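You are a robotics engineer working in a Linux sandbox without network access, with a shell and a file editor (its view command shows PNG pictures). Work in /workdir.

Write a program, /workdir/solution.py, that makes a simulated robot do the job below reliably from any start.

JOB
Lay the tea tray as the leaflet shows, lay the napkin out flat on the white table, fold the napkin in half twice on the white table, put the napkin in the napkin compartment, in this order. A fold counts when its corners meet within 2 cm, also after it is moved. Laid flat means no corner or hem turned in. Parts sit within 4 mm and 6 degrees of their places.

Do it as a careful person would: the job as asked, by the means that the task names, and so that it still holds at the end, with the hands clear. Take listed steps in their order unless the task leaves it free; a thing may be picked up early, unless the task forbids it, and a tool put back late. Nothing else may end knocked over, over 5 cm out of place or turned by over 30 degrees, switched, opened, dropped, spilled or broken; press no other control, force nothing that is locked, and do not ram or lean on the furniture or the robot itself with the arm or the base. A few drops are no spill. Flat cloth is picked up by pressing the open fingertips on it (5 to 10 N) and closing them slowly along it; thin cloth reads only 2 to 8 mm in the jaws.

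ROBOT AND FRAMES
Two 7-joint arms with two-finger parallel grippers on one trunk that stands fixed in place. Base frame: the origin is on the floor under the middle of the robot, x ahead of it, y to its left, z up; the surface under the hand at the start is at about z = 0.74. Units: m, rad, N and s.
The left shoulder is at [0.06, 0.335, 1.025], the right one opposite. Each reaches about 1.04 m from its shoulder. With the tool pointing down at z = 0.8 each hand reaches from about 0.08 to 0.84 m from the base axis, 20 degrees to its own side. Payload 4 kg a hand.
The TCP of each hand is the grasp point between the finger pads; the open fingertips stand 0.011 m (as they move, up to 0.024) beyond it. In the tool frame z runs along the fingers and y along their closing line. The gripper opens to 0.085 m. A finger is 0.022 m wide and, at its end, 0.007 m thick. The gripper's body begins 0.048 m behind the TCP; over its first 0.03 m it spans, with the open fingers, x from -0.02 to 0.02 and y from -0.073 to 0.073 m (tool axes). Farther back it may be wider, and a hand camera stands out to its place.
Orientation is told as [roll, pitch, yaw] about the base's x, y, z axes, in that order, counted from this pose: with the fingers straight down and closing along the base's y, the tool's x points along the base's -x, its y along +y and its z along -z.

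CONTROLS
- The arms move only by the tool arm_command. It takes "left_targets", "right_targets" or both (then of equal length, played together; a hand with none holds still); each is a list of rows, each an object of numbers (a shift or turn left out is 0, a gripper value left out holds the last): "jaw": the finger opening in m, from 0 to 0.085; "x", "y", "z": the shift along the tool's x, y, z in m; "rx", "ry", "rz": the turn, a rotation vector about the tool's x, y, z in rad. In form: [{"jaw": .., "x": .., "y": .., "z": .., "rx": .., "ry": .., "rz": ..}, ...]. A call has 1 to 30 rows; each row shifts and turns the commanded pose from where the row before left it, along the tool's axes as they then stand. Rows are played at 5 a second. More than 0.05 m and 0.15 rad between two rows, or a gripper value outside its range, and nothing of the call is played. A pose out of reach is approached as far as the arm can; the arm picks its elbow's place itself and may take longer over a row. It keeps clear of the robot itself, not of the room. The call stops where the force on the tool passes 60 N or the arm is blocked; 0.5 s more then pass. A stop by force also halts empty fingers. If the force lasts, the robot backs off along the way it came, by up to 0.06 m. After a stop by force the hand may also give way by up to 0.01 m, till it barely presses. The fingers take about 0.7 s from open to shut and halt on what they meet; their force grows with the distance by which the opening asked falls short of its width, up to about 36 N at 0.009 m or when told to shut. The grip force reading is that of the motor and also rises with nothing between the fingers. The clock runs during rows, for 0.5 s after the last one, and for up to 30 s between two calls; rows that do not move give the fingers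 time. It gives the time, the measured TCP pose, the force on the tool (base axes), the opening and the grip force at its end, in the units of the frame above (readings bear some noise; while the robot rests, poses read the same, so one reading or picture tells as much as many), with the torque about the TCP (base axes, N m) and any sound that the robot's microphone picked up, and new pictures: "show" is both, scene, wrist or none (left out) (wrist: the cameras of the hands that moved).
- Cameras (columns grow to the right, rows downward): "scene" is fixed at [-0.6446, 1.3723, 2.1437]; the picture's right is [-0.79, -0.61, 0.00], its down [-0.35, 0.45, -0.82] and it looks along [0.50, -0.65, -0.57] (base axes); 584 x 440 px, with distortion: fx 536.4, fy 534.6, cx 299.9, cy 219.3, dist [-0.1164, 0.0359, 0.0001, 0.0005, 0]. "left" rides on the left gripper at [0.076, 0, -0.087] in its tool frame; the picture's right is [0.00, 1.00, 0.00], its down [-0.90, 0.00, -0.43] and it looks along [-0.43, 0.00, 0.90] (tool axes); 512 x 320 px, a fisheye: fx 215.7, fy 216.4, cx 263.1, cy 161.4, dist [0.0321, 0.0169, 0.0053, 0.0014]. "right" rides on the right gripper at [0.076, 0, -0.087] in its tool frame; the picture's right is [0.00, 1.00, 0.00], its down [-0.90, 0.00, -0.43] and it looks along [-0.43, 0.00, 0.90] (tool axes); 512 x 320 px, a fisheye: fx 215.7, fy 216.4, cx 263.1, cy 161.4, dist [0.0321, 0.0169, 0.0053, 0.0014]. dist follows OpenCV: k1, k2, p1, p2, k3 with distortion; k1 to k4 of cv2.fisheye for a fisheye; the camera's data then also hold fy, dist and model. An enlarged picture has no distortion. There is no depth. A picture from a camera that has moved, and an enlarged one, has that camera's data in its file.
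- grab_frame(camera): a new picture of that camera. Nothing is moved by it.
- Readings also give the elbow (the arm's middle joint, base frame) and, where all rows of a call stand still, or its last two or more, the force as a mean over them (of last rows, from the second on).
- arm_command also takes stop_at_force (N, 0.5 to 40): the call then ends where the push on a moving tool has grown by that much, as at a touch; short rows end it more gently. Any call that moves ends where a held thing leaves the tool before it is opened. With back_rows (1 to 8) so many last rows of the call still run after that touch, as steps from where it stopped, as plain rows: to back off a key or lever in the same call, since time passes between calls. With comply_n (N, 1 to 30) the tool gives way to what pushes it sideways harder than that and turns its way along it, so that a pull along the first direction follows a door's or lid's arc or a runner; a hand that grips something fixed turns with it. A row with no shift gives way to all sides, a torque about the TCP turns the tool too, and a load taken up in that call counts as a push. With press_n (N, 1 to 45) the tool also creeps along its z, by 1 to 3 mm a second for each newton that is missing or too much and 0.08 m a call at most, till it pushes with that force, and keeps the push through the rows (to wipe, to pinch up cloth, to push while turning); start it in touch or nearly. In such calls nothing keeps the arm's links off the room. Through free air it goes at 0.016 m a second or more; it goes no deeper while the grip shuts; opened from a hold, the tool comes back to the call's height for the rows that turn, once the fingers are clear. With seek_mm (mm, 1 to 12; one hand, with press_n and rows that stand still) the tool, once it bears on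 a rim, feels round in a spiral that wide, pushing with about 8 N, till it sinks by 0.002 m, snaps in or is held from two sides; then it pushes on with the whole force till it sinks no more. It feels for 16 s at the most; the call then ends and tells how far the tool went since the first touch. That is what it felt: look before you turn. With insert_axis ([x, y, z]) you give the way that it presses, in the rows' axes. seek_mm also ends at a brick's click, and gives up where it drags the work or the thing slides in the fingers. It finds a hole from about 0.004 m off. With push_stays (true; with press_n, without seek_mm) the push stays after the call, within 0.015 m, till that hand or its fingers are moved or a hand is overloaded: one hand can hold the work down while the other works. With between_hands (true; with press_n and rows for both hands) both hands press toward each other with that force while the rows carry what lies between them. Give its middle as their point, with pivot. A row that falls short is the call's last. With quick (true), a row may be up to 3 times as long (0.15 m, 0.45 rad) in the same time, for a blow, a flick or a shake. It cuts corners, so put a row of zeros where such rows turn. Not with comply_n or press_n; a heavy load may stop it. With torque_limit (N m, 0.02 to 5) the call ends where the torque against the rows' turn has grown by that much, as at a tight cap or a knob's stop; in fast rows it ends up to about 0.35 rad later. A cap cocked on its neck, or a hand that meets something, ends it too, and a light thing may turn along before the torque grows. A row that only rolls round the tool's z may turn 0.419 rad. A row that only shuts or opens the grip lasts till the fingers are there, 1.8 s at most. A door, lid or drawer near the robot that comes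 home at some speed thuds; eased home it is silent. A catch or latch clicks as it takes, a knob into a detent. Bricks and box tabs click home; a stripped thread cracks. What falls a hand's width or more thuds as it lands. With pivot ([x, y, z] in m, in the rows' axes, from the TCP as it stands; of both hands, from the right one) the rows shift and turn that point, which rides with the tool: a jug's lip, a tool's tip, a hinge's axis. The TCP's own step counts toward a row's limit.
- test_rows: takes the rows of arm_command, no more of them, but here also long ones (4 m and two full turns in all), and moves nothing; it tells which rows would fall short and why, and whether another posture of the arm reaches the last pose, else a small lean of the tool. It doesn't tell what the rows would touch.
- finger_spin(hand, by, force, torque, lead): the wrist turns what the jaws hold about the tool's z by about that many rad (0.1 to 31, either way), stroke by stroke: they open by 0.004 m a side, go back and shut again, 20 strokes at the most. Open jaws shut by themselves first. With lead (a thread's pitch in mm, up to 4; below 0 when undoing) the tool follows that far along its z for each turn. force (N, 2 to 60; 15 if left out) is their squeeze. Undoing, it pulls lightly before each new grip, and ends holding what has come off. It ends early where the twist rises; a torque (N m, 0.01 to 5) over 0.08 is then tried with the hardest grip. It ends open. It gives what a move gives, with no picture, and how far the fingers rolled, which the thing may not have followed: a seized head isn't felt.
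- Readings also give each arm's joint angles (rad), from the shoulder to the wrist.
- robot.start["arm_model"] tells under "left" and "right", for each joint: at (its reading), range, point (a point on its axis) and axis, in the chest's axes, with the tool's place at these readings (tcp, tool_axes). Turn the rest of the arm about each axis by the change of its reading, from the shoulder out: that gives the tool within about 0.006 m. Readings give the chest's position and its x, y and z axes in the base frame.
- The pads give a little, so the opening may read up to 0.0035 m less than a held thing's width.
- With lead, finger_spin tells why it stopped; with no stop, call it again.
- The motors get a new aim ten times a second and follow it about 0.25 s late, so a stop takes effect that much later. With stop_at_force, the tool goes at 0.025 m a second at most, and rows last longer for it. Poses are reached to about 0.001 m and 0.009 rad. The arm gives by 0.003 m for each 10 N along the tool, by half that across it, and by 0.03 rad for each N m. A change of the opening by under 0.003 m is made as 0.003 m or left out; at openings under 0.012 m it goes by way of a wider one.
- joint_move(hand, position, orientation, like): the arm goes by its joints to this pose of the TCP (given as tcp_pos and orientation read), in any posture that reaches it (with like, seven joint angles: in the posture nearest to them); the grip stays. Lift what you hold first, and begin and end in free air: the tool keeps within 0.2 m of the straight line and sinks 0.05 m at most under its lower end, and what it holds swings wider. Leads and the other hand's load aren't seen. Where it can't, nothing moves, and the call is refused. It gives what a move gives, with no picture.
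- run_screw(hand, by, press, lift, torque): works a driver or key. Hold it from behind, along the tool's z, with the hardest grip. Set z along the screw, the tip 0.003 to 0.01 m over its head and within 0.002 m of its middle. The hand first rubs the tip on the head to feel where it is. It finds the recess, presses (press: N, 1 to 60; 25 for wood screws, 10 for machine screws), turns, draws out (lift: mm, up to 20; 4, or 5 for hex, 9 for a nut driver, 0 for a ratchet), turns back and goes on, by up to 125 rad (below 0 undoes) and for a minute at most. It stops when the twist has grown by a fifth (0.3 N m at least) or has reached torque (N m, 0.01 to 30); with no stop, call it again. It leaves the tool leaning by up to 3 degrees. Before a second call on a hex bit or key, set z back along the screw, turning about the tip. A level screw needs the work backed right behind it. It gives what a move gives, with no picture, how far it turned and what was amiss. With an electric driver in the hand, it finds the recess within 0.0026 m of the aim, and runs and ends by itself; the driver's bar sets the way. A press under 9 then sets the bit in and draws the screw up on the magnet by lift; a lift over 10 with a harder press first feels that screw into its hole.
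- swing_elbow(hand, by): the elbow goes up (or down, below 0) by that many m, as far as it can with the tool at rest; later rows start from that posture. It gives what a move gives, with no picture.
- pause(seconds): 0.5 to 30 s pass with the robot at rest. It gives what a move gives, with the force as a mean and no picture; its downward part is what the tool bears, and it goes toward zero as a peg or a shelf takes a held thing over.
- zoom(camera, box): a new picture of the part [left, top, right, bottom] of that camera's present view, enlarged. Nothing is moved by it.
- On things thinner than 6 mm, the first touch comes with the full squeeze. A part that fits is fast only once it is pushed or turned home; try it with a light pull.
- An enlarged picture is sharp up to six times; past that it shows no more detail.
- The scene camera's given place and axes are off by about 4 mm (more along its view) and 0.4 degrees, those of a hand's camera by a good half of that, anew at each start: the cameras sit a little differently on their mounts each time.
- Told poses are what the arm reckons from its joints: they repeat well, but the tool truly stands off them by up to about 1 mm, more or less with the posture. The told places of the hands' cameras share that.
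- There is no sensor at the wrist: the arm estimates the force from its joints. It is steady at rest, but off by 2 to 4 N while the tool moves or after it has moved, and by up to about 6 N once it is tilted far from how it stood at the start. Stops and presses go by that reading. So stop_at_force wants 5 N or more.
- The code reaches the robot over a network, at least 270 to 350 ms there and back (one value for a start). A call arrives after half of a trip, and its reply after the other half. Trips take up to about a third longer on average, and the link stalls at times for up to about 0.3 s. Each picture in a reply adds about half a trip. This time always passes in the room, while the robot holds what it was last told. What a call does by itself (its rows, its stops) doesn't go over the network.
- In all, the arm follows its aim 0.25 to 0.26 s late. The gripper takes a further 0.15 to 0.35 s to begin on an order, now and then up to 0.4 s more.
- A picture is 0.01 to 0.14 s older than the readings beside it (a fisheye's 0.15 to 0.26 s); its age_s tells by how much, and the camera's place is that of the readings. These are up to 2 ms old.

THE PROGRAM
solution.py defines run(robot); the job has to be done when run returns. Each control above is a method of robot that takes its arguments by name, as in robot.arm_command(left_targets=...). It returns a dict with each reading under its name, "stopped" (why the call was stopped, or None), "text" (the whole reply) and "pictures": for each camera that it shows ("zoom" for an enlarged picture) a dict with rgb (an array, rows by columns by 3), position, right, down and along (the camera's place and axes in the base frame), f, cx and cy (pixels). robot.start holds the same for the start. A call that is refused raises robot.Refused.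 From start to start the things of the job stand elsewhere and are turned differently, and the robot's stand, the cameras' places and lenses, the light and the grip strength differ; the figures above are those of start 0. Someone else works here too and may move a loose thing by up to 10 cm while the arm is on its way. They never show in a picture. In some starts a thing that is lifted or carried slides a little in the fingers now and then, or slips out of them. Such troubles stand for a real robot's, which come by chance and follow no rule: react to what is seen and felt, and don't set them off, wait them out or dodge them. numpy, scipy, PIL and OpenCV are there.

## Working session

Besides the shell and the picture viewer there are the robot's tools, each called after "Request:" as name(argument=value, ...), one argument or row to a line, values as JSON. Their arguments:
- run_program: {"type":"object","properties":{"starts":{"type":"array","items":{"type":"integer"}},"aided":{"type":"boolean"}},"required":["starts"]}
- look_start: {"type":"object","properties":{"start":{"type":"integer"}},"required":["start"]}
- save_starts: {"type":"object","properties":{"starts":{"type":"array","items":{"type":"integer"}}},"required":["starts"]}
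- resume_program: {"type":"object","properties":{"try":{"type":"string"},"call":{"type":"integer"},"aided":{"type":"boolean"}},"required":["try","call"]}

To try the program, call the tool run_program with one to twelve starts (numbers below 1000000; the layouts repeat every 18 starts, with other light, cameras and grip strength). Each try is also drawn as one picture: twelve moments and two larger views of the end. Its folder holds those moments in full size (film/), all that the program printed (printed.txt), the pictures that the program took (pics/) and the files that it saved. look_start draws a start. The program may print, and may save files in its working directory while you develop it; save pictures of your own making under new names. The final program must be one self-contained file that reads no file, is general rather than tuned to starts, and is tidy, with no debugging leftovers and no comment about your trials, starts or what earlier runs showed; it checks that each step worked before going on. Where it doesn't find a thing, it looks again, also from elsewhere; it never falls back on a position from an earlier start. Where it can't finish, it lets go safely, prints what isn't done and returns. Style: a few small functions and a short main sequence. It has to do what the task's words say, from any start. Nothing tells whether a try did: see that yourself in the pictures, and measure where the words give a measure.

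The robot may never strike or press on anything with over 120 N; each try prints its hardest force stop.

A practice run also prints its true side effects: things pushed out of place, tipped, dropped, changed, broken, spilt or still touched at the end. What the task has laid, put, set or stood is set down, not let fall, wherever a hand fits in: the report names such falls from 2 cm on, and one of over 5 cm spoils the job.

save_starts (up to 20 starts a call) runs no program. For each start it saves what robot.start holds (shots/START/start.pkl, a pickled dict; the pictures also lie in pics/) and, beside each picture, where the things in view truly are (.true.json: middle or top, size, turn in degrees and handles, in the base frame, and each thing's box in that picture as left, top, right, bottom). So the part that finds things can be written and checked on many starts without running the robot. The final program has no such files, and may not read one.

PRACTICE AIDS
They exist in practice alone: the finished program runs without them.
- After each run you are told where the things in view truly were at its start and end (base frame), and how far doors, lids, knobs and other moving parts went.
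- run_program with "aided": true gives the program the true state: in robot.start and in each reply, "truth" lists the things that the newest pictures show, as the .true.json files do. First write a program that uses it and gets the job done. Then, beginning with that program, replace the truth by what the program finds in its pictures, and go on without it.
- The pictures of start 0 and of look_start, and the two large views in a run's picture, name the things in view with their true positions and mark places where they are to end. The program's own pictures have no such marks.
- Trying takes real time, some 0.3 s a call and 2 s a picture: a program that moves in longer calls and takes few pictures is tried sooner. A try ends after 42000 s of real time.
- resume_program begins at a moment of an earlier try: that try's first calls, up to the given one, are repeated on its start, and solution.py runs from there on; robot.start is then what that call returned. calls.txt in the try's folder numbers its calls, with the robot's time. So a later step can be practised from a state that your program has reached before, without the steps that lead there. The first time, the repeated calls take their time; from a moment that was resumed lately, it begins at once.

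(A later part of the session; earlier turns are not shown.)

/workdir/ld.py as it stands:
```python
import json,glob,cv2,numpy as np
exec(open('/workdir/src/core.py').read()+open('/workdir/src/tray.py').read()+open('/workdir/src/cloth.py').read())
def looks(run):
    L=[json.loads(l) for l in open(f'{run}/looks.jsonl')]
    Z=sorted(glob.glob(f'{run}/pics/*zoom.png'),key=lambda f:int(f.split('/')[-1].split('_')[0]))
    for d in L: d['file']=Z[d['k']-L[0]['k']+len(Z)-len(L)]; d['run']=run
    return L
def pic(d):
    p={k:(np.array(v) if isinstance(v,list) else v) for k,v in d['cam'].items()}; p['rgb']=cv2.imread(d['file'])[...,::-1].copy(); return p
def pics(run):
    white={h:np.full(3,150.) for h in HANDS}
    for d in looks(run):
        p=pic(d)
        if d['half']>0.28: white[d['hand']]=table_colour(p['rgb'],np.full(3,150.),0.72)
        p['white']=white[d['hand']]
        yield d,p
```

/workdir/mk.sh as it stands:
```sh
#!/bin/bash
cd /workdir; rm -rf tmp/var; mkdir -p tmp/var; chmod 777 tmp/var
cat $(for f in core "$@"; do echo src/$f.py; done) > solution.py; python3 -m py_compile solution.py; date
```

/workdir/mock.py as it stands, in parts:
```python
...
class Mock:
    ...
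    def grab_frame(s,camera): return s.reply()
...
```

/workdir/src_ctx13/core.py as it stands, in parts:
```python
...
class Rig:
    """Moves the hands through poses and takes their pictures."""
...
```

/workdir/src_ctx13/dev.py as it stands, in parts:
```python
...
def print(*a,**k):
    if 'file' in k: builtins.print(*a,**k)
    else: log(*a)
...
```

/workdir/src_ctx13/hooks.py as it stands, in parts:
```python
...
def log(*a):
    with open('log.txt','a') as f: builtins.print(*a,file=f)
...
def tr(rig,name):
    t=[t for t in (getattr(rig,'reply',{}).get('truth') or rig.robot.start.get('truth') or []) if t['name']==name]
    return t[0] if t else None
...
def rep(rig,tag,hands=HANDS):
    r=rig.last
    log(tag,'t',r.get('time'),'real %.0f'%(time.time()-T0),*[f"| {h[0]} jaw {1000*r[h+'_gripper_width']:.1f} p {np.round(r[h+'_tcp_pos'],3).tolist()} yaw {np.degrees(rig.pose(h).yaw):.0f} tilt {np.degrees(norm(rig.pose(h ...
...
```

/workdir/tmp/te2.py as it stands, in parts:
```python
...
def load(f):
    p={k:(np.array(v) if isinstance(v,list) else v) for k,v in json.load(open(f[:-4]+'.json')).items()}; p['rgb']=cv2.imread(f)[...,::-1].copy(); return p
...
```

```bash
cd /workdir; grep -v '^   J' runs/072_start157/log.txt | cut -c1-200; grep -n 'BRING creamer' runs/072_start157/log.txt; awk '/BRING creamer/{f=1} f' runs/072_start157/log.txt | cut -c1-190 | head -40; cat runs/072_start157/printed.txt
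```

```text
  settle right [-0.742, 0.689, -1.489, 1.621, 0.691, 1.478, 2.342]
  settle left [0.66, 0.312, -0.113, 1.557, 0.037, 1.276, 2.361]
BRING coaster
  STOPPED stopped in row 23 (right hand): the force on the tool changed by as much as was asked; the commanded pose now 
BRING teacup
  STOPPED stopped in row 24 (right hand): the force on the tool changed by as much as was asked; the commanded pose now 
BRING teacup cover
  STOPPED stopped in row 21 (right hand): the force on the tool changed by as much as was asked; the commanded pose now 
BRING sugar pot
  STOPPED stopped in row 22 (right hand): the force on the tool changed by as much as was asked; the commanded pose now 
BRING sugar pot lid
  STOPPED stopped in row 20 (right hand): the force on the tool changed by as much as was asked; the commanded pose now 
BRING creamer
  STOPPED stopped in row 21 (right hand): the force on the tool changed by as much as was asked; the commanded pose now 
PRINT Laying the creamer: the creamer is not where it was
PRINT Laying the creamer: the creamer is not where it was
PRINT Laying the creamer: the creamer is not where it was
PRINT Laying the creamer: the creamer is not where it was
PRINT Laying the creamer: the creamer is not where it was
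PRINT Laying the creamer: the creamer is not where it was
PRINT Laying the creamer: the creamer is not where it was
PRINT Laying the creamer: the creamer is not where it was
SETBACK the creamer could not be laid
85:BRING creamer
BRING creamer
   J t 257.1 [-0.18, 0.7, 0.07, 1.57, -0.05, 0.87, 1.14] p [0.56, -0.44, 0.83] yaw-mid 1.09 tilt [-0.0, -0.0] span 0.53 elbow [0.33, -0.38, 1.35] wall 0.29
   J t 262.2 [-0.18, 0.81, 0.07, 1.61, -0.08, 0.73, 1.16] p [0.56, -0.44, 0.77] yaw-mid 1.08 tilt [-0.0, 0.0] span 0.51 elbow [0.36, -0.39, 1.32] wall 0.28
   J t 265.5 [-0.18, 0.81, 0.07, 1.61, -0.08, 0.73, 1.16] p [0.56, -0.44, 0.77] yaw-mid 1.08 tilt [-0.0, 0.0] span 0.51 elbow [0.36, -0.39, 1.32] wall 0.28
   J t 277.1 [0.68, 1.09, 0.83, 1.03, -0.76, 1.3, -1.98] p [0.66, -0.11, 0.82] yaw-mid -2.39 tilt [0.0, 0.01] span 0.65 elbow [0.36, -0.1, 1.22] wall 0.57
   J t 278.2 [0.67, 1.1, 0.83, 1.02, -0.76, 1.29, -1.99] p [0.66, -0.11, 0.81] yaw-mid -2.40 tilt [0.0, 0.01] span 0.65 elbow [0.36, -0.1, 1.21] wall 0.57
  STOPPED stopped in row 21 (right hand): the force on the tool changed by as much as was asked; the commanded pose now 
   J t 283.4 [0.67, 1.13, 0.81, 1.04, -0.77, 1.23, -1.98] p [0.66, -0.1, 0.79] yaw-mid -2.40 tilt [0.01, 0.01] span 0.65 elbow [0.36, -0.1, 1.2] wall 0.57
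   J t 285.1 [0.67, 1.13, 0.81, 1.04, -0.77, 1.23, -1.99] p [0.66, -0.1, 0.79] yaw-mid -2.40 tilt [0.01, 0.01] span 0.65 elbow [0.36, -0.1, 1.2] wall 0.57
   J t 287.2 [0.65, 1.0, 0.84, 0.9, -0.69, 1.45, -2.06] p [0.66, -0.1, 0.9] yaw-mid -2.40 tilt [0.01, 0.01] span 0.67 elbow [0.35, -0.12, 1.25] wall 0.55
   J t 291.1 [0.68, 0.33, 0.56, 1.36, -0.16, 1.33, -0.13] p [0.54, -0.2, 1.09] yaw-mid -0.31 tilt [0.17, 0.0] span 0.58 elbow [0.17, -0.25, 1.42] wall 0.42
   J t 293.8 [0.87, 0.18, 0.52, 1.51, -0.03, 1.31, -0.36] p [0.46, -0.16, 1.1] yaw-mid -0.46 tilt [0.17, -0.0] span 0.54 elbow [0.11, -0.27, 1.44] wall 0.40
   J t 298.3 [0.94, 1.0, 0.78, 0.54, -0.52, 1.56, -2.12] p [0.6, 0.12, 0.99] yaw-mid -2.34 tilt [0.21, -0.02] span 0.71 elbow [0.27, -0.05, 1.25] wall 0.62
   J t 302.0 [1.0, 0.62, 0.54, 1.01, -0.21, 1.43, -0.56] p [0.52, 0.05, 1.06] yaw-mid -0.76 tilt [0.17, -0.0] span 0.65 elbow [0.2, -0.12, 1.36] wall 0.54
   J t 305.7 [0.51, 0.71, 0.09, 1.05, -0.22, 1.32, 1.18] p [0.58, -0.01, 0.98] yaw-mid 1.09 tilt [-0.0, 0.17] span 0.64 elbow [0.3, -0.2, 1.34] wall 0.47
   J t 308.8 [0.66, 0.96, 0.34, 0.72, -0.3, 1.33, 0.13] p [0.66, 0.04, 0.93] yaw-mid -0.00 tilt [0.14, 0.09] span 0.69 elbow [0.34, -0.12, 1.26] wall 0.55
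PRINT Laying the creamer: the creamer is not where it was
   J t 311.1 [0.86, 0.69, 0.55, 0.78, -0.26, 1.57, -0.48] p [0.57, 0.02, 1.09] yaw-mid -0.67 tilt [0.18, 0.0] span 0.69 elbow [0.24, -0.13, 1.35] wall 0.54
   J t 314.6 [0.56, 0.48, 0.53, 1.11, -0.22, 1.44, -0.08] p [0.59, -0.2, 1.1] yaw-mid -0.27 tilt [0.16, 0.0] span 0.63 elbow [0.23, -0.23, 1.4] wall 0.44
   J t 318.1 [0.32, 0.82, 0.51, 0.52, -0.38, 1.58, -0.06] p [0.74, -0.21, 1.1] yaw-mid -0.20 tilt [0.27, 0.01] span 0.71 elbow [0.36, -0.24, 1.31] wall 0.43
   J t 322.1 [0.74, 0.09, 0.55, 1.62, -0.01, 1.28, -0.19] p [0.45, -0.24, 1.1] yaw-mid -0.27 tilt [0.17, 0.0] span 0.52 elbow [0.09, -0.31, 1.44] wall 0.36
   J t 326.2 [1.05, 0.88, 0.43, 0.5, -0.2, 1.27, -0.85] p [0.56, 0.27, 1.09] yaw-mid -0.96 tilt [0.45, 0.3] span 0.72 elbow [0.23, -0.05, 1.29] wall 0.62
   J t 330.0 [0.89, 0.3, 0.21, 1.93, -0.11, 0.74, 0.13] p [0.38, -0.04, 0.93] yaw-mid 0.01 tilt [0.13, 0.12] span 0.43 elbow [0.14, -0.24, 1.43] wall 0.43
PRINT Laying the creamer: the creamer is not where it was
   J t 332.8 [0.8, 0.7, 0.41, 0.74, -0.18, 1.6, -0.52] p [0.57, 0.02, 1.09] yaw-mid -0.66 tilt [0.16, -0.0] span 0.69 elbow [0.26, -0.14, 1.35] wall 0.53
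   J t 335.8 [0.52, 0.45, 0.45, 1.14, -0.17, 1.41, -0.11] p [0.59, -0.2, 1.1] yaw-mid -0.27 tilt [0.18, 0.0] span 0.63 elbow [0.22, -0.24, 1.4] wall 0.43
   J t 338.4 [0.29, 0.82, 0.4, 0.52, -0.29, 1.57, -0.09] p [0.74, -0.21, 1.09] yaw-mid -0.20 tilt [0.27, 0.02] span 0.71 elbow [0.36, -0.25, 1.31] wall 0.42
   J t 341.7 [0.65, 0.08, 0.43, 1.62, 0.0, 1.28, -0.22] p [0.45, -0.24, 1.1] yaw-mid -0.28 tilt [0.18, -0.0] span 0.52 elbow [0.09, -0.31, 1.44] wall 0.36
   J t 345.9 [1.02, 0.87, 0.3, 0.51, -0.08, 1.25, -0.88] p [0.56, 0.27, 1.09] yaw-mid -0.95 tilt [0.45, 0.3] span 0.72 elbow [0.24, -0.06, 1.29] wall 0.61
   J t 349.6 [0.78, 0.29, 0.08, 1.93, -0.05, 0.74, 0.06] p [0.38, -0.04, 0.93] yaw-mid -0.00 tilt [0.13, 0.13] span 0.43 elbow [0.15, -0.25, 1.43] wall 0.42
PRINT Laying the creamer: the creamer is not where it was
   J t 352.4 [0.76, 0.7, 0.31, 0.73, -0.11, 1.6, -0.54] p [0.57, 0.02, 1.09] yaw-mid -0.66 tilt [0.16, -0.0] span 0.69 elbow [0.26, -0.15, 1.34] wall 0.52
   J t 355.3 [0.44, 0.45, 0.32, 1.13, -0.11, 1.42, -0.16] p [0.59, -0.2, 1.1] yaw-mid -0.28 tilt [0.17, -0.0] span 0.63 elbow [0.23, -0.26, 1.4] wall 0.41
   J t 358.8 [0.26, 0.82, 0.29, 0.5, -0.2, 1.58, -0.12] p [0.74, -0.21, 1.1] yaw-mid -0.20 tilt [0.27, 0.02] span 0.71 elbow [0.36, -0.26, 1.31] wall 0.41
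   J t 362.2 [0.54, 0.08, 0.3, 1.62, 0.02, 1.27, -0.24] p [0.45, -0.24, 1.1] yaw-mid -0.28 tilt [0.18, 0.0] span 0.51 elbow [0.09, -0.32, 1.44] wall 0.35
   J t 366.4 [0.99, 0.88, 0.2, 0.49, 0.0, 1.26, -0.91] p [0.56, 0.27, 1.09] yaw-mid -0.95 tilt [0.45, 0.3] span 0.72 elbow [0.24, -0.06, 1.29] wall 0.61
   J t 370.8 [0.68, 0.31, -0.06, 1.92, 0.02, 0.75, -0.0] p [0.38, -0.04, 0.93] yaw-mid 0.00 tilt [0.12, 0.12] span 0.43 elbow [0.16, -0.26, 1.43] wall 0.41
PRINT Laying the creamer: the creamer is not where it was
   J t 374.3 [0.72, 0.67, 0.19, 0.76, -0.03, 1.57, -0.58] p [0.57, 0.02, 1.09] yaw-mid -0.65 tilt [0.17, 0.01] span 0.69 elbow [0.26, -0.16, 1.35] wall 0.51
   J t 377.3 [0.37, 0.44, 0.2, 1.13, -0.05, 1.41, -0.2] p [0.59, -0.2, 1.1] yaw-mid -0.27 tilt [0.17, 0.0] span 0.63 elbow [0.23, -0.27, 1.41] wall 0.40
```

View /workdir/runs/072_start157/film.png

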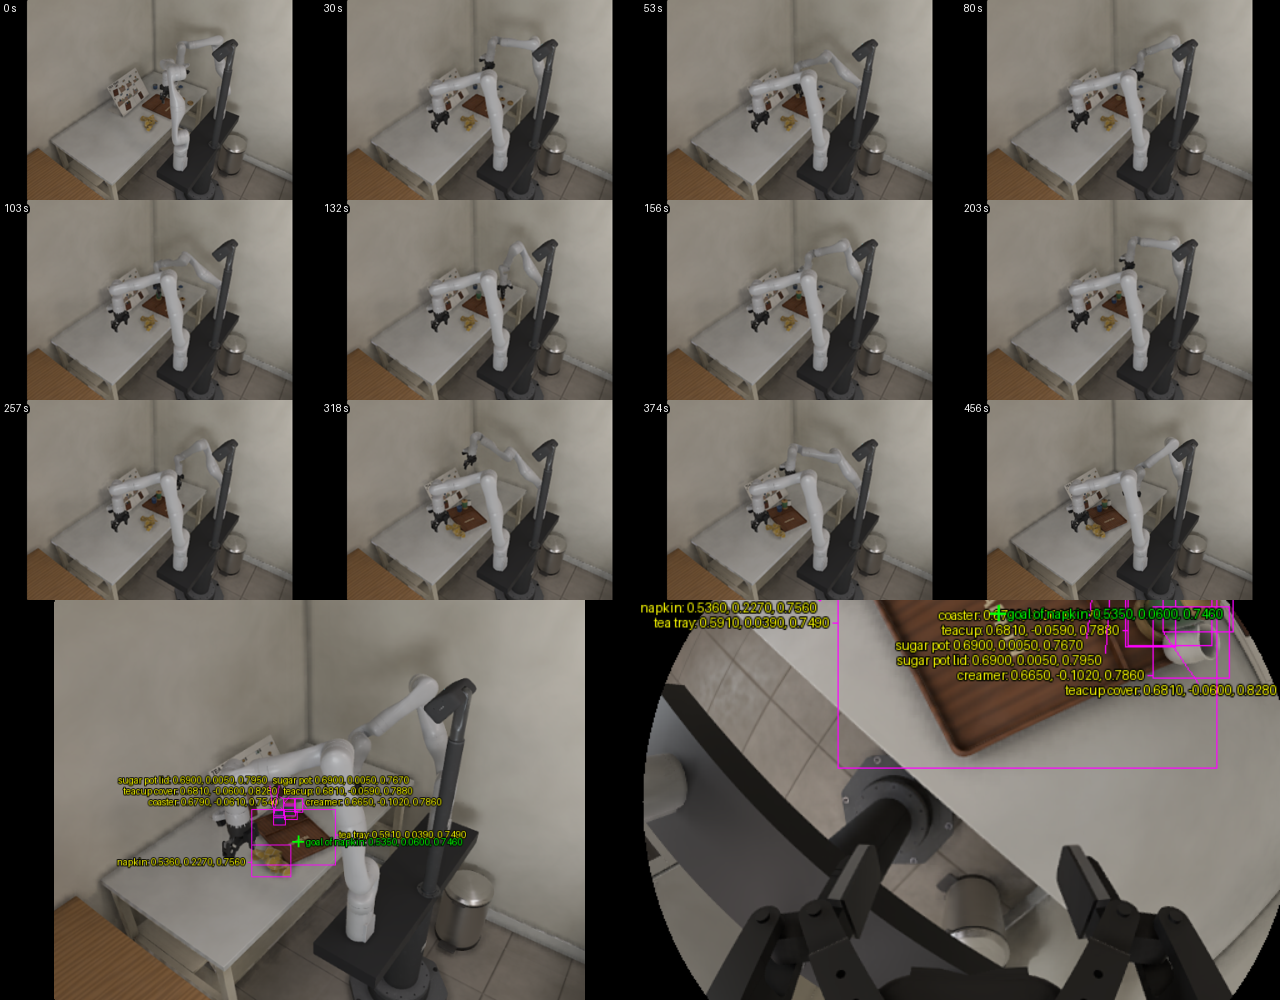

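```bash
cd /workdir && sed -n 108,124p runs/072_start157/calls.txt; for s in 145 155 153; do awk '/BRING creamer/{f=1} f' runs/072_start$s/log.txt | cut -c1-150 | head -9; done
cat > src/t3.py <<'EOF'
def run(robot):
    rig=Rig(robot)
    rep(rig,'resumed',['right'])
    log(rig.last['text'][:1500])
    rig.reply=rig.robot.grab_frame(camera='right')
    for n in ('creamer','tea tray','coaster'): log(tr(rig,n))
EOF
./mk.sh tray hooks t3
```

```text
108 246.0 s zoom
109 247.9 s arm_command
110 248.3 s zoom
111 250.7 s arm_command
112 251.0 s zoom
113 253.1 s arm_command
114 253.6 s zoom
115 257.1 s arm_command
116 257.5 s zoom
117 262.2 s arm_command
118 265.5 s arm_command
119 272.4 s arm_command
120 277.1 s arm_command
121 278.2 s arm_command
122 283.4 s arm_command
123 285.1 s arm_command
124 287.2 s arm_command
BRING creamer
   J t 256.9 [0.14, 0.62, 0.56, 1.85, -0.45, 0.8, -1.09] p [0.49, -0.43, 0.83] yaw-mid -1.52 tilt [-0.0, 0.0] span 0.45 elbow [0.31, -0.3, 1.36] wall 
   J t 261.1 [0.09, 0.74, 0.48, 1.9, -0.54, 0.64, -1.02] p [0.49, -0.43, 0.77] yaw-mid -1.53 tilt [0.0, -0.0] span 0.44 elbow [0.34, -0.31, 1.34] wall
   J t 263.6 [0.09, 0.74, 0.48, 1.9, -0.54, 0.64, -1.02] p [0.49, -0.43, 0.77] yaw-mid -1.53 tilt [0.0, -0.0] span 0.44 elbow [0.34, -0.31, 1.34] wall
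   J t 270.4 [0.5, 1.18, 0.59, 0.72, -0.55, 1.35, -2.06] p [0.71, -0.11, 0.8] yaw-mid -2.28 tilt [0.0, 0.0] span 0.69 elbow [0.4, -0.15, 1.18] wall 0.
   J t 271.5 [0.5, 1.18, 0.59, 0.72, -0.55, 1.35, -2.06] p [0.71, -0.11, 0.8] yaw-mid -2.28 tilt [0.0, 0.0] span 0.69 elbow [0.4, -0.15, 1.18] wall 0.
  STOPPED stopped in row 23 (right hand): the force on the tool changed by as much as was asked; the commanded pose now 
   J t 276.8 [0.5, 1.21, 0.58, 0.73, -0.56, 1.31, -2.07] p [0.71, -0.1, 0.78] yaw-mid -2.29 tilt [0.0, 0.0] span 0.69 elbow [0.41, -0.15, 1.17] wall 0
   J t 278.5 [0.5, 1.21, 0.58, 0.73, -0.56, 1.31, -2.07] p [0.71, -0.1, 0.78] yaw-mid -2.29 tilt [0.0, 0.0] span 0.69 elbow [0.41, -0.15, 1.17] wall 0
BRING creamer
   J t 257.1 [0.1, 1.16, 1.39, 1.48, -1.14, 1.44, -1.84] p [0.53, -0.6, 0.83] yaw-mid -2.63 tilt [0.0, 0.0] span 0.55 elbow [0.45, -0.3, 1.19] wall 0.
   J t 261.2 [0.1, 1.24, 1.33, 1.51, -1.22, 1.36, -1.81] p [0.53, -0.6, 0.77] yaw-mid -2.63 tilt [0.0, 0.0] span 0.55 elbow [0.46, -0.3, 1.15] wall 0.
   J t 263.3 [0.1, 1.24, 1.33, 1.51, -1.22, 1.36, -1.81] p [0.53, -0.6, 0.77] yaw-mid -2.63 tilt [0.0, 0.0] span 0.55 elbow [0.46, -0.3, 1.15] wall 0.
   J t 273.9 [0.85, 1.16, 1.22, 1.36, -1.08, 1.34, -1.28] p [0.61, -0.16, 0.8] yaw-mid -1.98 tilt [0.0, 0.0] span 0.58 elbow [0.32, -0.05, 1.19] wall 
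   J t 275.0 [0.85, 1.16, 1.22, 1.36, -1.08, 1.34, -1.28] p [0.61, -0.16, 0.8] yaw-mid -1.98 tilt [0.0, 0.0] span 0.58 elbow [0.32, -0.05, 1.19] wall 
  STOPPED stopped in row 20 (right hand): the force on the tool changed by as much as was asked; the commanded pose now 
   J t 279.9 [0.85, 1.2, 1.21, 1.38, -1.12, 1.31, -1.26] p [0.61, -0.16, 0.78] yaw-mid -1.98 tilt [0.0, 0.0] span 0.58 elbow [0.33, -0.04, 1.17] wall 
   J t 281.5 [0.85, 1.2, 1.21, 1.38, -1.12, 1.31, -1.26] p [0.61, -0.16, 0.78] yaw-mid -1.98 tilt [0.0, 0.0] span 0.58 elbow [0.33, -0.04, 1.17] wall 
BRING creamer
   J t 239.9 [0.18, 1.22, 0.5, 0.58, -0.42, 0.99, -0.11] p [0.88, -0.31, 0.84] yaw-mid -0.25 tilt [0.42, -0.08] span 0.71 elbow [0.45, -0.26, 1.17] wa
   J t 244.0 [0.19, 1.29, 0.52, 0.6, -0.48, 0.91, -0.09] p [0.88, -0.31, 0.77] yaw-mid -0.24 tilt [0.41, -0.07] span 0.70 elbow [0.46, -0.26, 1.14] wa
   J t 246.5 [0.18, 1.29, 0.51, 0.61, -0.48, 0.91, -0.08] p [0.88, -0.31, 0.77] yaw-mid -0.24 tilt [0.41, -0.07] span 0.70 elbow [0.46, -0.26, 1.14] w
   J t 259.5 [0.06, 1.26, -0.6, 0.64, 0.16, 1.29, 1.48] p [0.71, -0.06, 0.81] yaw-mid 1.57 tilt [-0.08, 0.41] span 0.70 elbow [0.46, -0.31, 1.16] wall
   J t 261.3 [0.05, 1.26, -0.6, 0.64, 0.15, 1.29, 1.49] p [0.71, -0.06, 0.81] yaw-mid 1.58 tilt [-0.09, 0.41] span 0.70 elbow [0.46, -0.32, 1.16] wall
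  STOPPED stopped in row 23 (right hand): the force on the tool changed by as much as was asked; the commanded pose now 
   J t 266.9 [0.05, 1.29, -0.59, 0.67, 0.16, 1.23, 1.49] p [0.71, -0.06, 0.78] yaw-mid 1.56 tilt [-0.09, 0.41] span 0.69 elbow [0.46, -0.32, 1.15] wal
   J t 268.5 [0.05, 1.29, -0.59, 0.67, 0.16, 1.23, 1.49] p [0.71, -0.06, 0.78] yaw-mid 1.56 tilt [-0.09, 0.41] span 0.69 elbow [0.46, -0.32, 1.15] wal
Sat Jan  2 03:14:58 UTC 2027
```

Request:
resume_program(
  try="072_start157",
  call=119,
  aided=true,
)

```text
start 157: the program ran to its end; ended at 273 s after 1 calls; force stops 0; side effects: tt jug is still touched; picture: runs/073_start157/film.png
truly, at the start (base frame, m): coaster middle [0.37, -0.367, 0.748], turned -103.0 degrees; teacup middle [0.59, -0.362, 0.773], turned -107.0 degrees; teacup cover middle [0.468, -0.38, 0.753], turned -158.0 degrees; sugar pot middle [0.805, -0.39, 0.761], turned 26.0 degrees; sugar pot lid middle [0.599, -0.563, 0.753], turned 101.0 degrees; creamer middle [0.559, -0.442, 0.766], turned 77.0 degrees; napkin middle [0.513, 0.093, 0.756], its own corners [[0.533, 0.145, 0.741], [0.454, 0.172, 0.741], [0.468, 0.025, 0.742], [0.596, 0.11, 0.752]], 22% lying open; white table top [0.695, 0.02, 0.74], turned 90.0 degrees; napkin compartment top [0.495, -0.18, 0.746], turned -90.0 degrees; tea tray middle [0.555, -0.18, 0.749], turned -90.0 degrees
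truly, at the end (base frame, m): coaster middle [0.654, -0.082, 0.754], turned -122.0 degrees; teacup middle [0.655, -0.083, 0.788], turned -126.0 degrees; teacup cover middle [0.654, -0.082, 0.828], turned -178.0 degrees; sugar pot middle [0.679, -0.01, 0.767], turned 56.0 degrees; sugar pot lid middle [0.679, -0.011, 0.795], turned 82.0 degrees; creamer middle [0.526, -0.107, 0.771], turned 2.0 degrees; napkin middle [0.529, 0.21, 0.756], its own corners [[0.512, 0.262, 0.741], [0.431, 0.237, 0.741], [0.518, 0.172, 0.744], [0.609, 0.25, 0.741]], 20% lying open; white table top [0.695, 0.02, 0.74], turned 90.0 degrees; napkin compartment top [0.523, 0.042, 0.746], turned -110.0 degrees; tea tray middle [0.58, 0.021, 0.749], turned -110.0 degrees; leaflet middle [0.88, -0.046, 0.873], turned -88.0 degrees
```

```bash
cd /workdir && cat runs/073_start157/log.txt | cut -c1-1200; ls runs/073_start157/pics | tail -5; cat runs/073_start157/printed.txt | head
```

```text
resumed t 272.4 real 308 | r jaw 36.9 p [0.534, -0.109, 0.802] yaw -201 tilt 0 F [-1, -2, 4]
time: 272.4
left_tcp_pos: [0.4202, 0.4998, 1.0497]
left_orientation: [0.007, 0.0, 3.14]
left_contact_force: [0.0, 1.7, 0.6]
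left_torque: [-0.33, 0.11, -0.07]
left_gripper_width: 0.0853
left_grip_force: 0.0
left_joint angles: [-0.176, 0.227, 0.346, 1.599, -0.084, 1.333, 0.538]
left_elbow: [0.1541, 0.3528, 1.4341]
right_tcp_pos: [0.534, -0.1093, 0.802]
right_orientation: [0.005, 0.001, 2.77]
right_contact_force: [-1.2, -1.7, 4.5]
right_torque: [-0.64, 0.27, 0.16]
right_gripper_width: 0.0369
right_grip_force: 40.5
right_joint angles: [0.705, 0.805, 0.452, 1.56, -0.414, 0.876, -0.476]
right_elbow: [0.296, -0.137, 1.3149]
right joints allow a turn about the tool's z of: [3.142, -4.712]
chest position: [0.0001, 0.0001, 1.0247]
chest axes: [[1.0, 0.0, 0.0001], [0.0, 1.0, 0.0001], [-0.0001, -0.0001, 1.0]]
{'name': 'creamer', 'centre': [0.526, -0.107, 0.771], 'size': [0.04, 0.04, 0.052], 'yaw': 2.0, 'tilt': 25, 'foot_top_z': [0.737, 0.805]}
{'name': 'tea tray', 'centre': [0.58, 0.021, 0.749], 'size': [0.24, 0.335, 0.018], 'yaw': -110.0, 'tilt': 0, 'foot_top_z': [0.74, 0.758]}
{'name': 'coaster', 'centre': [0.654, -0.082, 0.754], 'size': [0.058, 0.058, 0.016], 'yaw': -122.0, 'tilt': 0, 'foot_top_z': [0.746, 0.762]}
152_right.json
152_right.png
```

Request:
resume_program(
  try="072_start157",
  call=118,
  aided=true,
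)

```text
start 157: the program ran to its end; ended at 266 s after 1 calls; force stops 0; side effects: tt jug is still touched; picture: runs/074_start157/film.png
truly, at the start (base frame, m): coaster middle [0.37, -0.367, 0.748], turned -103.0 degrees; teacup middle [0.59, -0.362, 0.773], turned -107.0 degrees; teacup cover middle [0.468, -0.38, 0.753], turned -158.0 degrees; sugar pot middle [0.805, -0.39, 0.761], turned 26.0 degrees; sugar pot lid middle [0.599, -0.563, 0.753], turned 101.0 degrees; creamer middle [0.559, -0.442, 0.766], turned 77.0 degrees; napkin middle [0.513, 0.093, 0.756], its own corners [[0.533, 0.145, 0.741], [0.454, 0.172, 0.741], [0.468, 0.025, 0.742], [0.596, 0.11, 0.752]], 22% lying open; white table top [0.695, 0.02, 0.74], turned 90.0 degrees; napkin compartment top [0.495, -0.18, 0.746], turned -90.0 degrees; tea tray middle [0.555, -0.18, 0.749], turned -90.0 degrees
truly, at the end (base frame, m): coaster middle [0.659, -0.252, 0.754], turned -102.0 degrees; teacup middle [0.66, -0.252, 0.788], turned -107.0 degrees; teacup cover middle [0.659, -0.252, 0.828], turned -158.0 degrees; sugar pot middle [0.659, -0.175, 0.767], turned 76.0 degrees; sugar pot lid middle [0.659, -0.176, 0.795], turned 102.0 degrees; creamer middle [0.559, -0.442, 0.766], turned 77.0 degrees; napkin middle [0.513, 0.093, 0.756], its own corners [[0.533, 0.145, 0.741], [0.454, 0.172, 0.741], [0.468, 0.025, 0.742], [0.596, 0.11, 0.752]], 22% lying open; white table top [0.695, 0.02, 0.74], turned 90.0 degrees; napkin compartment top [0.495, -0.18, 0.746], turned -90.0 degrees; tea tray middle [0.555, -0.18, 0.749], turned -90.0 degrees
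```

```bash
cd /workdir && python3 - <<'EOF'
import glob,re,numpy as np
for d in sorted(glob.glob('runs/072_start*')):
    L=open(d+'/log.txt').read().split('\n'); Q=[]
    for l in L:
        m=re.match(r'   J t (\S+) (\[.*?\]) p (\[.*?\]) yaw-mid (\S+) .* span (\S+) .* wall (\S+)',l)
        if m: Q.append([float(m[1])]+eval(m[2])+eval(m[3])+[float(m[4]),float(m[5]),float(m[6])])
    Q=np.array(Q)
    print(d[-3:],'q1 %.1f..%.1f q2 min %.2f q3 %.1f..%.1f |q7| %.2f wall %.2f span min %.2f'%(Q[:,1].min(),Q[:,1].max(),Q[:,2].min(),Q[:,3].min(),Q[:,3].max(),abs(Q[:,7]).max(),Q[:,-1].min(),Q[:,-2].min()),'swings',sum('swing' in l for l in L),[l[6:60] for l in L if l.startswith('PRINT')][:2],[l[9:40] for l in L if l.startswith('TRAY')])
EOF
grep -n -B3 -A3 swing runs/072_start136/log.txt | cut -c1-170 | head -40; python3 - <<'EOF'
import pickle
s=pickle.load(open('/workdir/shots/0/start.pkl','rb'))
for j in s['arm_model']['right'] if isinstance(s['arm_model']['right'],list) else [s['arm_model']['right']]: print(j)
EOF
```

```text
136 q1 -0.0..1.2 q2 min -0.10 q3 -0.3..1.2 |q7| 2.27 wall 0.26 span min 0.30 swings 0 [] ['1.2 2.0 2.0 1.2 2.1 0.6 real 37']
144 q1 -0.4..1.4 q2 min -0.20 q3 -0.6..1.1 |q7| 2.44 wall 0.19 span min 0.27 swings 0 ['Laying the sugar pot lid: the sugar pot lid is not whe'] ['1.7 2.4 1.7 1.7 2.4 1.1 real 39']
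145 q1 -0.5..0.6 q2 min 0.11 q3 -0.4..0.6 |q7| 2.47 wall 0.17 span min 0.36 swings 0 [] ['1.4 1.4 1.7 1.7 1.4 1.1 real 35']
149 q1 -0.3..1.4 q2 min -0.16 q3 -0.2..1.4 |q7| 2.23 wall 0.23 span min 0.27 swings 0 ['Laying the creamer: the creamer is not where it was'] ['1.4 2.4 1.4 1.1 0.4 0.4 real 36']
151 q1 0.0..1.2 q2 min 0.06 q3 -0.4..1.1 |q7| 2.16 wall 0.24 span min 0.34 swings 0 ['Laying the coaster: the coaster is not where it was'] ['1.7 1.4 2.6 1.7 2.6 2.0 real 45']
152 q1 -0.2..0.7 q2 min 0.08 q3 -0.3..1.1 |q7| 2.28 wall 0.32 span min 0.34 swings 0 ['Laying the teacup cover: stopped in row 10 (right hand'] ['0.4 1.7 1.7 0.4 1.7 1.1 real 42']
153 q1 -0.3..0.6 q2 min 0.13 q3 -0.6..0.7 |q7| 2.42 wall 0.21 span min 0.36 swings 0 [] ['1.7 3.5 3.5 2.4 2.6 0.4 real 34']
155 q1 -0.2..1.2 q2 min 0.10 q3 -0.1..1.4 |q7| 2.10 wall 0.34 span min 0.37 swings 0 [] ['1.1 0.4 0.4 1.2 1.2 0.4 real 35']
156 q1 -0.2..1.0 q2 min -0.04 q3 -0.1..1.3 |q7| 2.35 wall 0.34 span min 0.32 swings 0 [] ['1.1 1.2 1.2 1.7 1.7 0.6 real 38']
157 q1 -0.3..1.1 q2 min -0.08 q3 -0.5..0.8 |q7| 2.33 wall 0.28 span min 0.30 swings 0 ['Laying the creamer: the creamer is not where it was', 'Laying the creamer: the creamer is not where it was'] []
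158 q1 -0.2..1.6 q2 min -0.19 q3 -0.1..1.4 |q7| 2.20 wall 0.28 span min 0.27 swings 0 [] ['0.4 1.4 0.4 2.0 2.0 1.9 real 39']
161 q1 -0.2..1.1 q2 min -0.18 q3 -0.3..1.1 |q7| 2.21 wall 0.22 span min 0.29 swings 0 [] ['1.2 1.7 0.4 1.1 1.2 1.1 real 36']
{'at': [-0.64647, 0.68487, -1.17775, 1.42436, 0.62971, 1.44269, 2.6173], 'range': [[-3.05433, 3.05433], [-2.19911, 2.19911], [-3.05433, 3.05433], [0.03491, 2.53073], [-3.05433, 3.05433], [-2.04204, 2.04204], [-3.05433, 3.05433]], 'point': [[0.06, -0.33, -0.1284], [0.0568, -0.3343, 0.0], [0.1591, -0.4195, 0.1629], [0.2632, -0.495, 0.3296], [0.4399, -0.3867, 0.3069], [0.5308, -0.3339, 0.2935], [0.5309, -0.3336, 0.1261]], 'axis': [[0.0, 0.0, 1.0], [0.6023, 0.7983, 0.0], [-0.5049, 0.381, -0.7745], [-0.3404, 0.7367, 0.5843], [-0.8584, -0.4971, 0.1267], [-0.5011, 0.8654, 0.0001], [-0.0009, -0.0006, 1.0]], 'slides': [False, False, False, False, False, False, False], 'tcp': [0.531, -0.3335, -0.016], 'tool_axes': [[-1.0, -0.0006, -0.0009], [-0.0006, 1.0, 0.0006], [0.0009, 0.0006, -1.0]]}
```

```bash
cd /workdir && grep -n -B8 -A12 'PRINT' runs/072_start152/log.txt | cut -c1-230; grep -n 'TRAY\|PRINT\|DONE\|FLAT\|FIRST' runs/071_start133/log.txt | cut -c1-160
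```

```text
40-BRING teacup cover
41-   J t 127.8 [-0.05, 0.63, 0.73, 2.05, -0.65, 0.71, -1.41] p [0.39, -0.53, 0.81] yaw-mid -2.07 tilt [-0.01, 0.0] span 0.40 elbow [0.31, -0.35, 1.36] wall 0.37
42-   J t 130.6 [-0.1, 0.69, 0.66, 2.08, -0.73, 0.62, -1.35] p [0.39, -0.53, 0.78] yaw-mid -2.07 tilt [0.0, -0.0] span 0.39 elbow [0.33, -0.36, 1.35] wall 0.36
43-   J t 132.6 [-0.1, 0.68, 0.66, 2.08, -0.73, 0.62, -1.35] p [0.39, -0.53, 0.78] yaw-mid -2.07 tilt [0.0, -0.0] span 0.39 elbow [0.33, -0.36, 1.35] wall 0.36
44-  STOPPED stopped in row 10 (right hand): the held thing left the tool; the commanded pose is now the measured one
45-   J t 135.3 [0.3, 0.68, 0.75, 1.97, -0.67, 0.75, -1.77] p [0.46, -0.42, 0.81] yaw-mid -2.42 tilt [-0.0, -0.0] span 0.42 elbow [0.32, -0.26, 1.35] wall 0.46
46-   J t 137.9 [0.29, 0.68, 0.75, 1.98, -0.67, 0.75, -1.76] p [0.46, -0.42, 0.81] yaw-mid -2.42 tilt [0.0, -0.0] span 0.42 elbow [0.32, -0.26, 1.35] wall 0.46
47-   J t 139.2 [0.4, 0.52, 0.89, 1.88, -0.48, 0.97, -1.92] p [0.46, -0.42, 0.9] yaw-mid -2.42 tilt [0.0, -0.0] span 0.45 elbow [0.26, -0.25, 1.39] wall 0.47
48:PRINT Laying the teacup cover: stopped in row 10 (right hand): the held thing left the tool; the commanded pose is now the measured one
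49-   J t 143.8 [0.41, 0.29, 0.32, 1.39, -0.07, 1.31, -0.1] p [0.54, -0.25, 1.09] yaw-mid -0.20 tilt [0.17, -0.0] span 0.57 elbow [0.18, -0.29, 1.43] wall 0.43
50-   J t 147.1 [-0.04, 0.37, 0.44, 1.26, -0.24, 1.39, 0.46] p [0.55, -0.47, 1.1] yaw-mid 0.30 tilt [0.17, 0.0] span 0.60 elbow [0.22, -0.34, 1.42] wall 0.38
51-   J t 150.4 [0.1, 0.11, 0.46, 2.19, -0.09, 0.68, 0.13] p [0.38, -0.44, 0.93] yaw-mid -0.00 tilt [0.16, -0.05] span 0.35 elbow [0.11, -0.33, 1.44] wall 0.39
52-BRING teacup cover
53-   J t 155.8 [0.22, 0.66, 0.78, 2.01, -0.69, 0.75, -1.64] p [0.44, -0.46, 0.81] yaw-mid -2.32 tilt [-0.0, -0.0] span 0.41 elbow [0.32, -0.28, 1.35] wall 0.44
54-   J t 158.4 [0.17, 0.72, 0.71, 2.04, -0.76, 0.67, -1.57] p [0.44, -0.45, 0.78] yaw-mid -2.31 tilt [-0.0, -0.0] span 0.40 elbow [0.34, -0.29, 1.34] wall 0.43
55-   J t 160.4 [0.17, 0.72, 0.71, 2.04, -0.76, 0.67, -1.57] p [0.44, -0.45, 0.78] yaw-mid -2.31 tilt [0.0, -0.0] span 0.40 elbow [0.34, -0.29, 1.34] wall 0.43
56-   J t 165.5 [0.41, 0.92, 0.83, 1.17, -0.66, 1.31, -2.25] p [0.66, -0.3, 0.88] yaw-mid -2.67 tilt [0.0, 0.01] span 0.62 elbow [0.37, -0.2, 1.28] wall 0.52
57-   J t 166.5 [0.42, 0.92, 0.83, 1.16, -0.65, 1.32, -2.26] p [0.66, -0.3, 0.88] yaw-mid -2.68 tilt [-0.0, -0.01] span 0.62 elbow [0.37, -0.2, 1.27] wall 0.52
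58-  STOPPED stopped in row 22 (right hand): the force on the tool changed by as much as was asked; the commanded pose now 
59-   J t 171.8 [0.41, 0.96, 0.81, 1.19, -0.67, 1.26, -2.25] p [0.66, -0.3, 0.86] yaw-mid -2.68 tilt [0.0, -0.0] span 0.62 elbow [0.38, -0.2, 1.26] wall 0.52
60-   J t 173.4 [0.41, 0.96, 0.81, 1.19, -0.67, 1.26, -2.25] p [0.66, -0.3, 0.86] yaw-mid -2.68 tilt [0.0, -0.0] span 0.62 elbow [0.38, -0.2, 1.26] wall 0.52
10:TRAY off 1.2 2.0 1.2 1.1 1.7 1.1 real 380
45:FLAT real 1435
91:DONE real 2246
94:PRINT The tray is laid and the folded napkin lies in its compartment.
95:FIRST END real 2345
96:TRAY off 2.6 2.1 2.1 2.0 0.4 2.6 real 2346
117:PRINT Spreading the napkin: stopped in row 11 (left hand): the held thing left the tool; the commanded pose is now the measured one
134:PRINT Spreading the napkin: the left hand could not take a corner
136:TRAY off 2.6 2.1 2.1 2.0 0.4 2.6 real 4059
```

```bash
cd /workdir && python3 sm.py 071 f 133 | tail -22; tail -42 runs/071_start133/calls.txt | head -60 | tr '\n' ';'; ls runs/071_start133/film
```

```text
== 133
   prepress Fz [-0.2,2.6]
   pinched 1.9 1.9 tilt 0 0
   fold1 1.9 1.9 B-A [3,10,0] C-D [-8,0,-4] D [-348,-13,20]
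   fold1 1.9 1.9 B-A [0,10,0] C-D [1,1,7] D [-311,-21,1]
   V14 0.50 over 3 143 PAIRS [[0,10,0],[0,1,7]] top 17
   fold2 1.9 1.9 B-A [-6,6,-5] C-D [-1,0,7] D [0,0,1]
   fold2 1.9 1.9 B-A [-8,-3,-8] C-D [1,1,8] D [-3,0,1] A-D [8,-10,32] S 34
   let left 30.1 30.1 B-A [0,-1,-3] C-D [1,1,7] D [-3,1,1] A-D [-1,-7,8] S 11
   V15 0.26 over 4 2 SPREAD 11 x [-1,-1,1,0] y [-3,-4,5,4] z [9,6,8,1] top 15
   CHECK [2.9,1.4,0.0,5.5] 
   V16 0.25 over 3 1 SPREAD 16 x [-5,-3,1,7] y [-4,-4,4,3] z [-7,-9,-12,-17] top 14
   stow 3.2 85.1 B-A [1,-1,-2] C-D [-24,14,13] D [0,0,13] A-D [-28,9,12] S 32
   stow 3.2 9.9 B-A [2,1,-1] C-D [-24,11,17] D [61,-4,176] A-D [-29,5,14] S 33
   ELBOW gap 0.076 t 766.4
   stow 3.2 9.9 B-A [2,0,0] C-D [-23,12,17] D [102,-403,25] A-D [-28,6,13] S 31
   let left 30.4 0.0 B-A [1,3,-2] C-D [-17,8,16] D [92,-389,8] A-D [-18,1,18] S 25
   V17 0.25 over 2 3 SPREAD 26 x [-6,-5,-5,14] y [-2,0,6,-3] z [24,22,21,8] top 28
   DONE real 2246
   PRINT The tray is laid and the folded napkin lies in its compartment.
   FIRST END real 2345
472 1107.0 s arm_command;473 1107.3 s zoom;474 1112.4 s arm_command;475 1121.6 s arm_command;476 1122.8 s arm_command;477 1125.6 s arm_command;478 1128.6 s arm_command;479 1131.8 s arm_command;480 1133.6 s arm_command;481 1136.7 s arm_command;482 1137.0 s zoom;483 1141.7 s arm_command;484 1146.2 s arm_command;485 1147.2 s arm_command;486 1148.3 s arm_command;487 1150.1 s arm_command;488 1153.7 s arm_command;489 1154.0 s zoom;490 1157.0 s arm_command;491 1161.0 s arm_command;492 1162.0 s arm_command;493 1163.0 s arm_command;494 1164.9 s arm_command;495 1166.6 s arm_command;496 1167.0 s zoom;497 1171.7 s arm_command;498 1175.7 s arm_command;499 1176.7 s arm_command;500 1177.8 s arm_command;501 1179.6 s arm_command;502 1183.0 s arm_command;503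 1183.4 s zoom;504 1186.5 s arm_command;505 1190.5 s arm_command;506 1192.0 s arm_command;507 1193.1 s arm_command;508 1194.9 s arm_command;509 1196.4 s arm_command;510 1199.2 s arm_command;511 1201.9 s arm_command;512 1204.1 s arm_command;513 1204.4 s grab_frame;00_0s.png
01_42s.png
02_95s.png
03_137s.png
04_193s.png
05_309s.png
06_438s.png
07_674s.png
08_793s.png
09_881s.png
10_1090s.png
11_1205s.png
```

```bash
cd /workdir && PYTHONPATH=. python3 - <<'EOF'
import ld,numpy as np,cv2
L=ld.looks('runs/071_start133')
sel=[d for d in L if d['hand']=='right' and d['half'] in (0.08,0.05) and abs(d['centre'][0]-0.60)<0.03 and abs(d['centre'][1]+0.076)<0.02]
print([(d['k'],d['file'].split('/')[-1],d['half'],np.round(d['centre'],3).tolist()) for d in sel])
ims=[cv2.resize(cv2.imread(d['file']),(320,320)) for d in sel]
cv2.imwrite('tmp/a.png',np.hstack(ims))
EOF
```

```text
Traceback (most recent call last):
  File "<stdin>", line 1, in <module>
  File "/workdir/ld.py", line 1, in <module>
    import json,glob,cv2,numpy as np
ModuleNotFoundError: No module named 'cv2'
```

View /workdir/tmp/a.png

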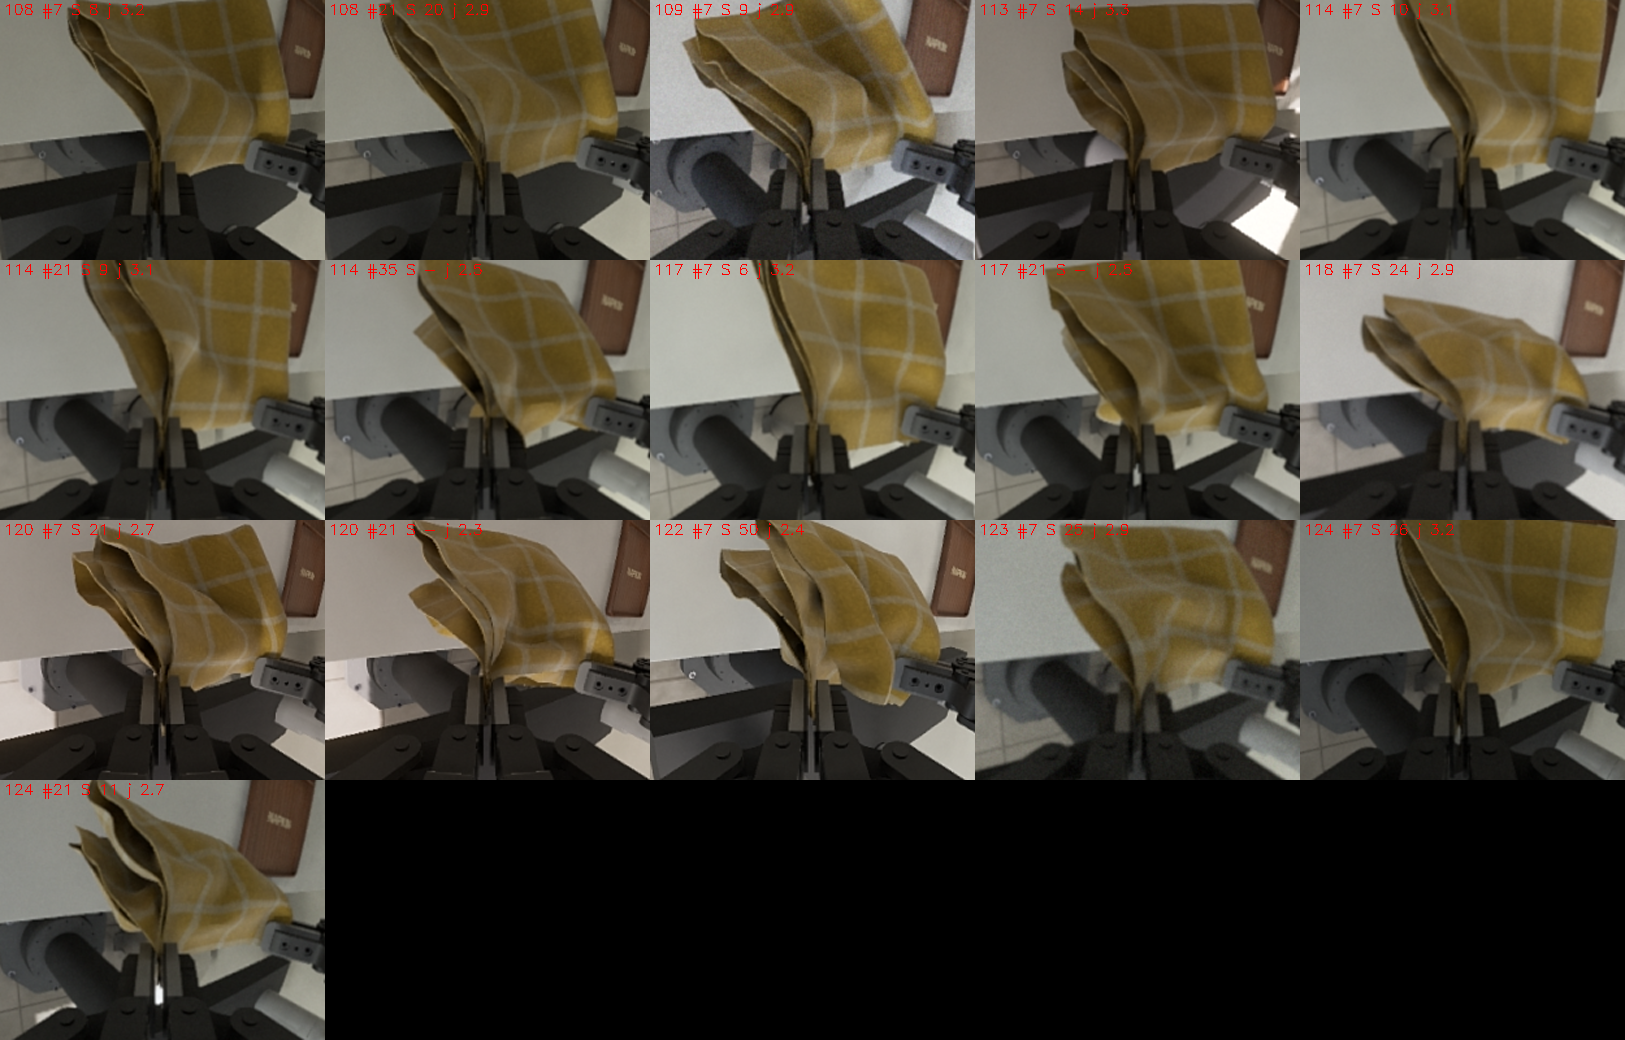

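```bash
cd /workdir && PYTHONPATH=.:$PYTHONPATH python3 - <<'EOF'
import ld,numpy as np,cv2
L=ld.looks('runs/071_start133')
sel=[d for d in L if d['hand']=='right' and d['half'] in (0.08,0.05) and abs(d['centre'][0]-0.60)<0.03 and abs(d['centre'][1]+0.076)<0.02]
print([(d['k'],d['file'].split('/')[-1],d['half'],np.round(d['centre'],3).tolist()) for d in sel])
ims=[cv2.resize(cv2.imread(d['file']),(360,360)) for d in sel]
cv2.imwrite('tmp/b.png',np.hstack(ims))
EOF
```

```text
[(30, '129_zoom.png', 0.08, [0.609, -0.077, 0.756]), (36, '152_zoom.png', 0.08, [0.609, -0.077, 0.756]), (95, '417_zoom.png', 0.08, [0.597, -0.073, 0.756]), (96, '419_zoom.png', 0.05, [0.598, -0.077, 0.808]), (98, '431_zoom.png', 0.08, [0.596, -0.073, 0.756])]
```

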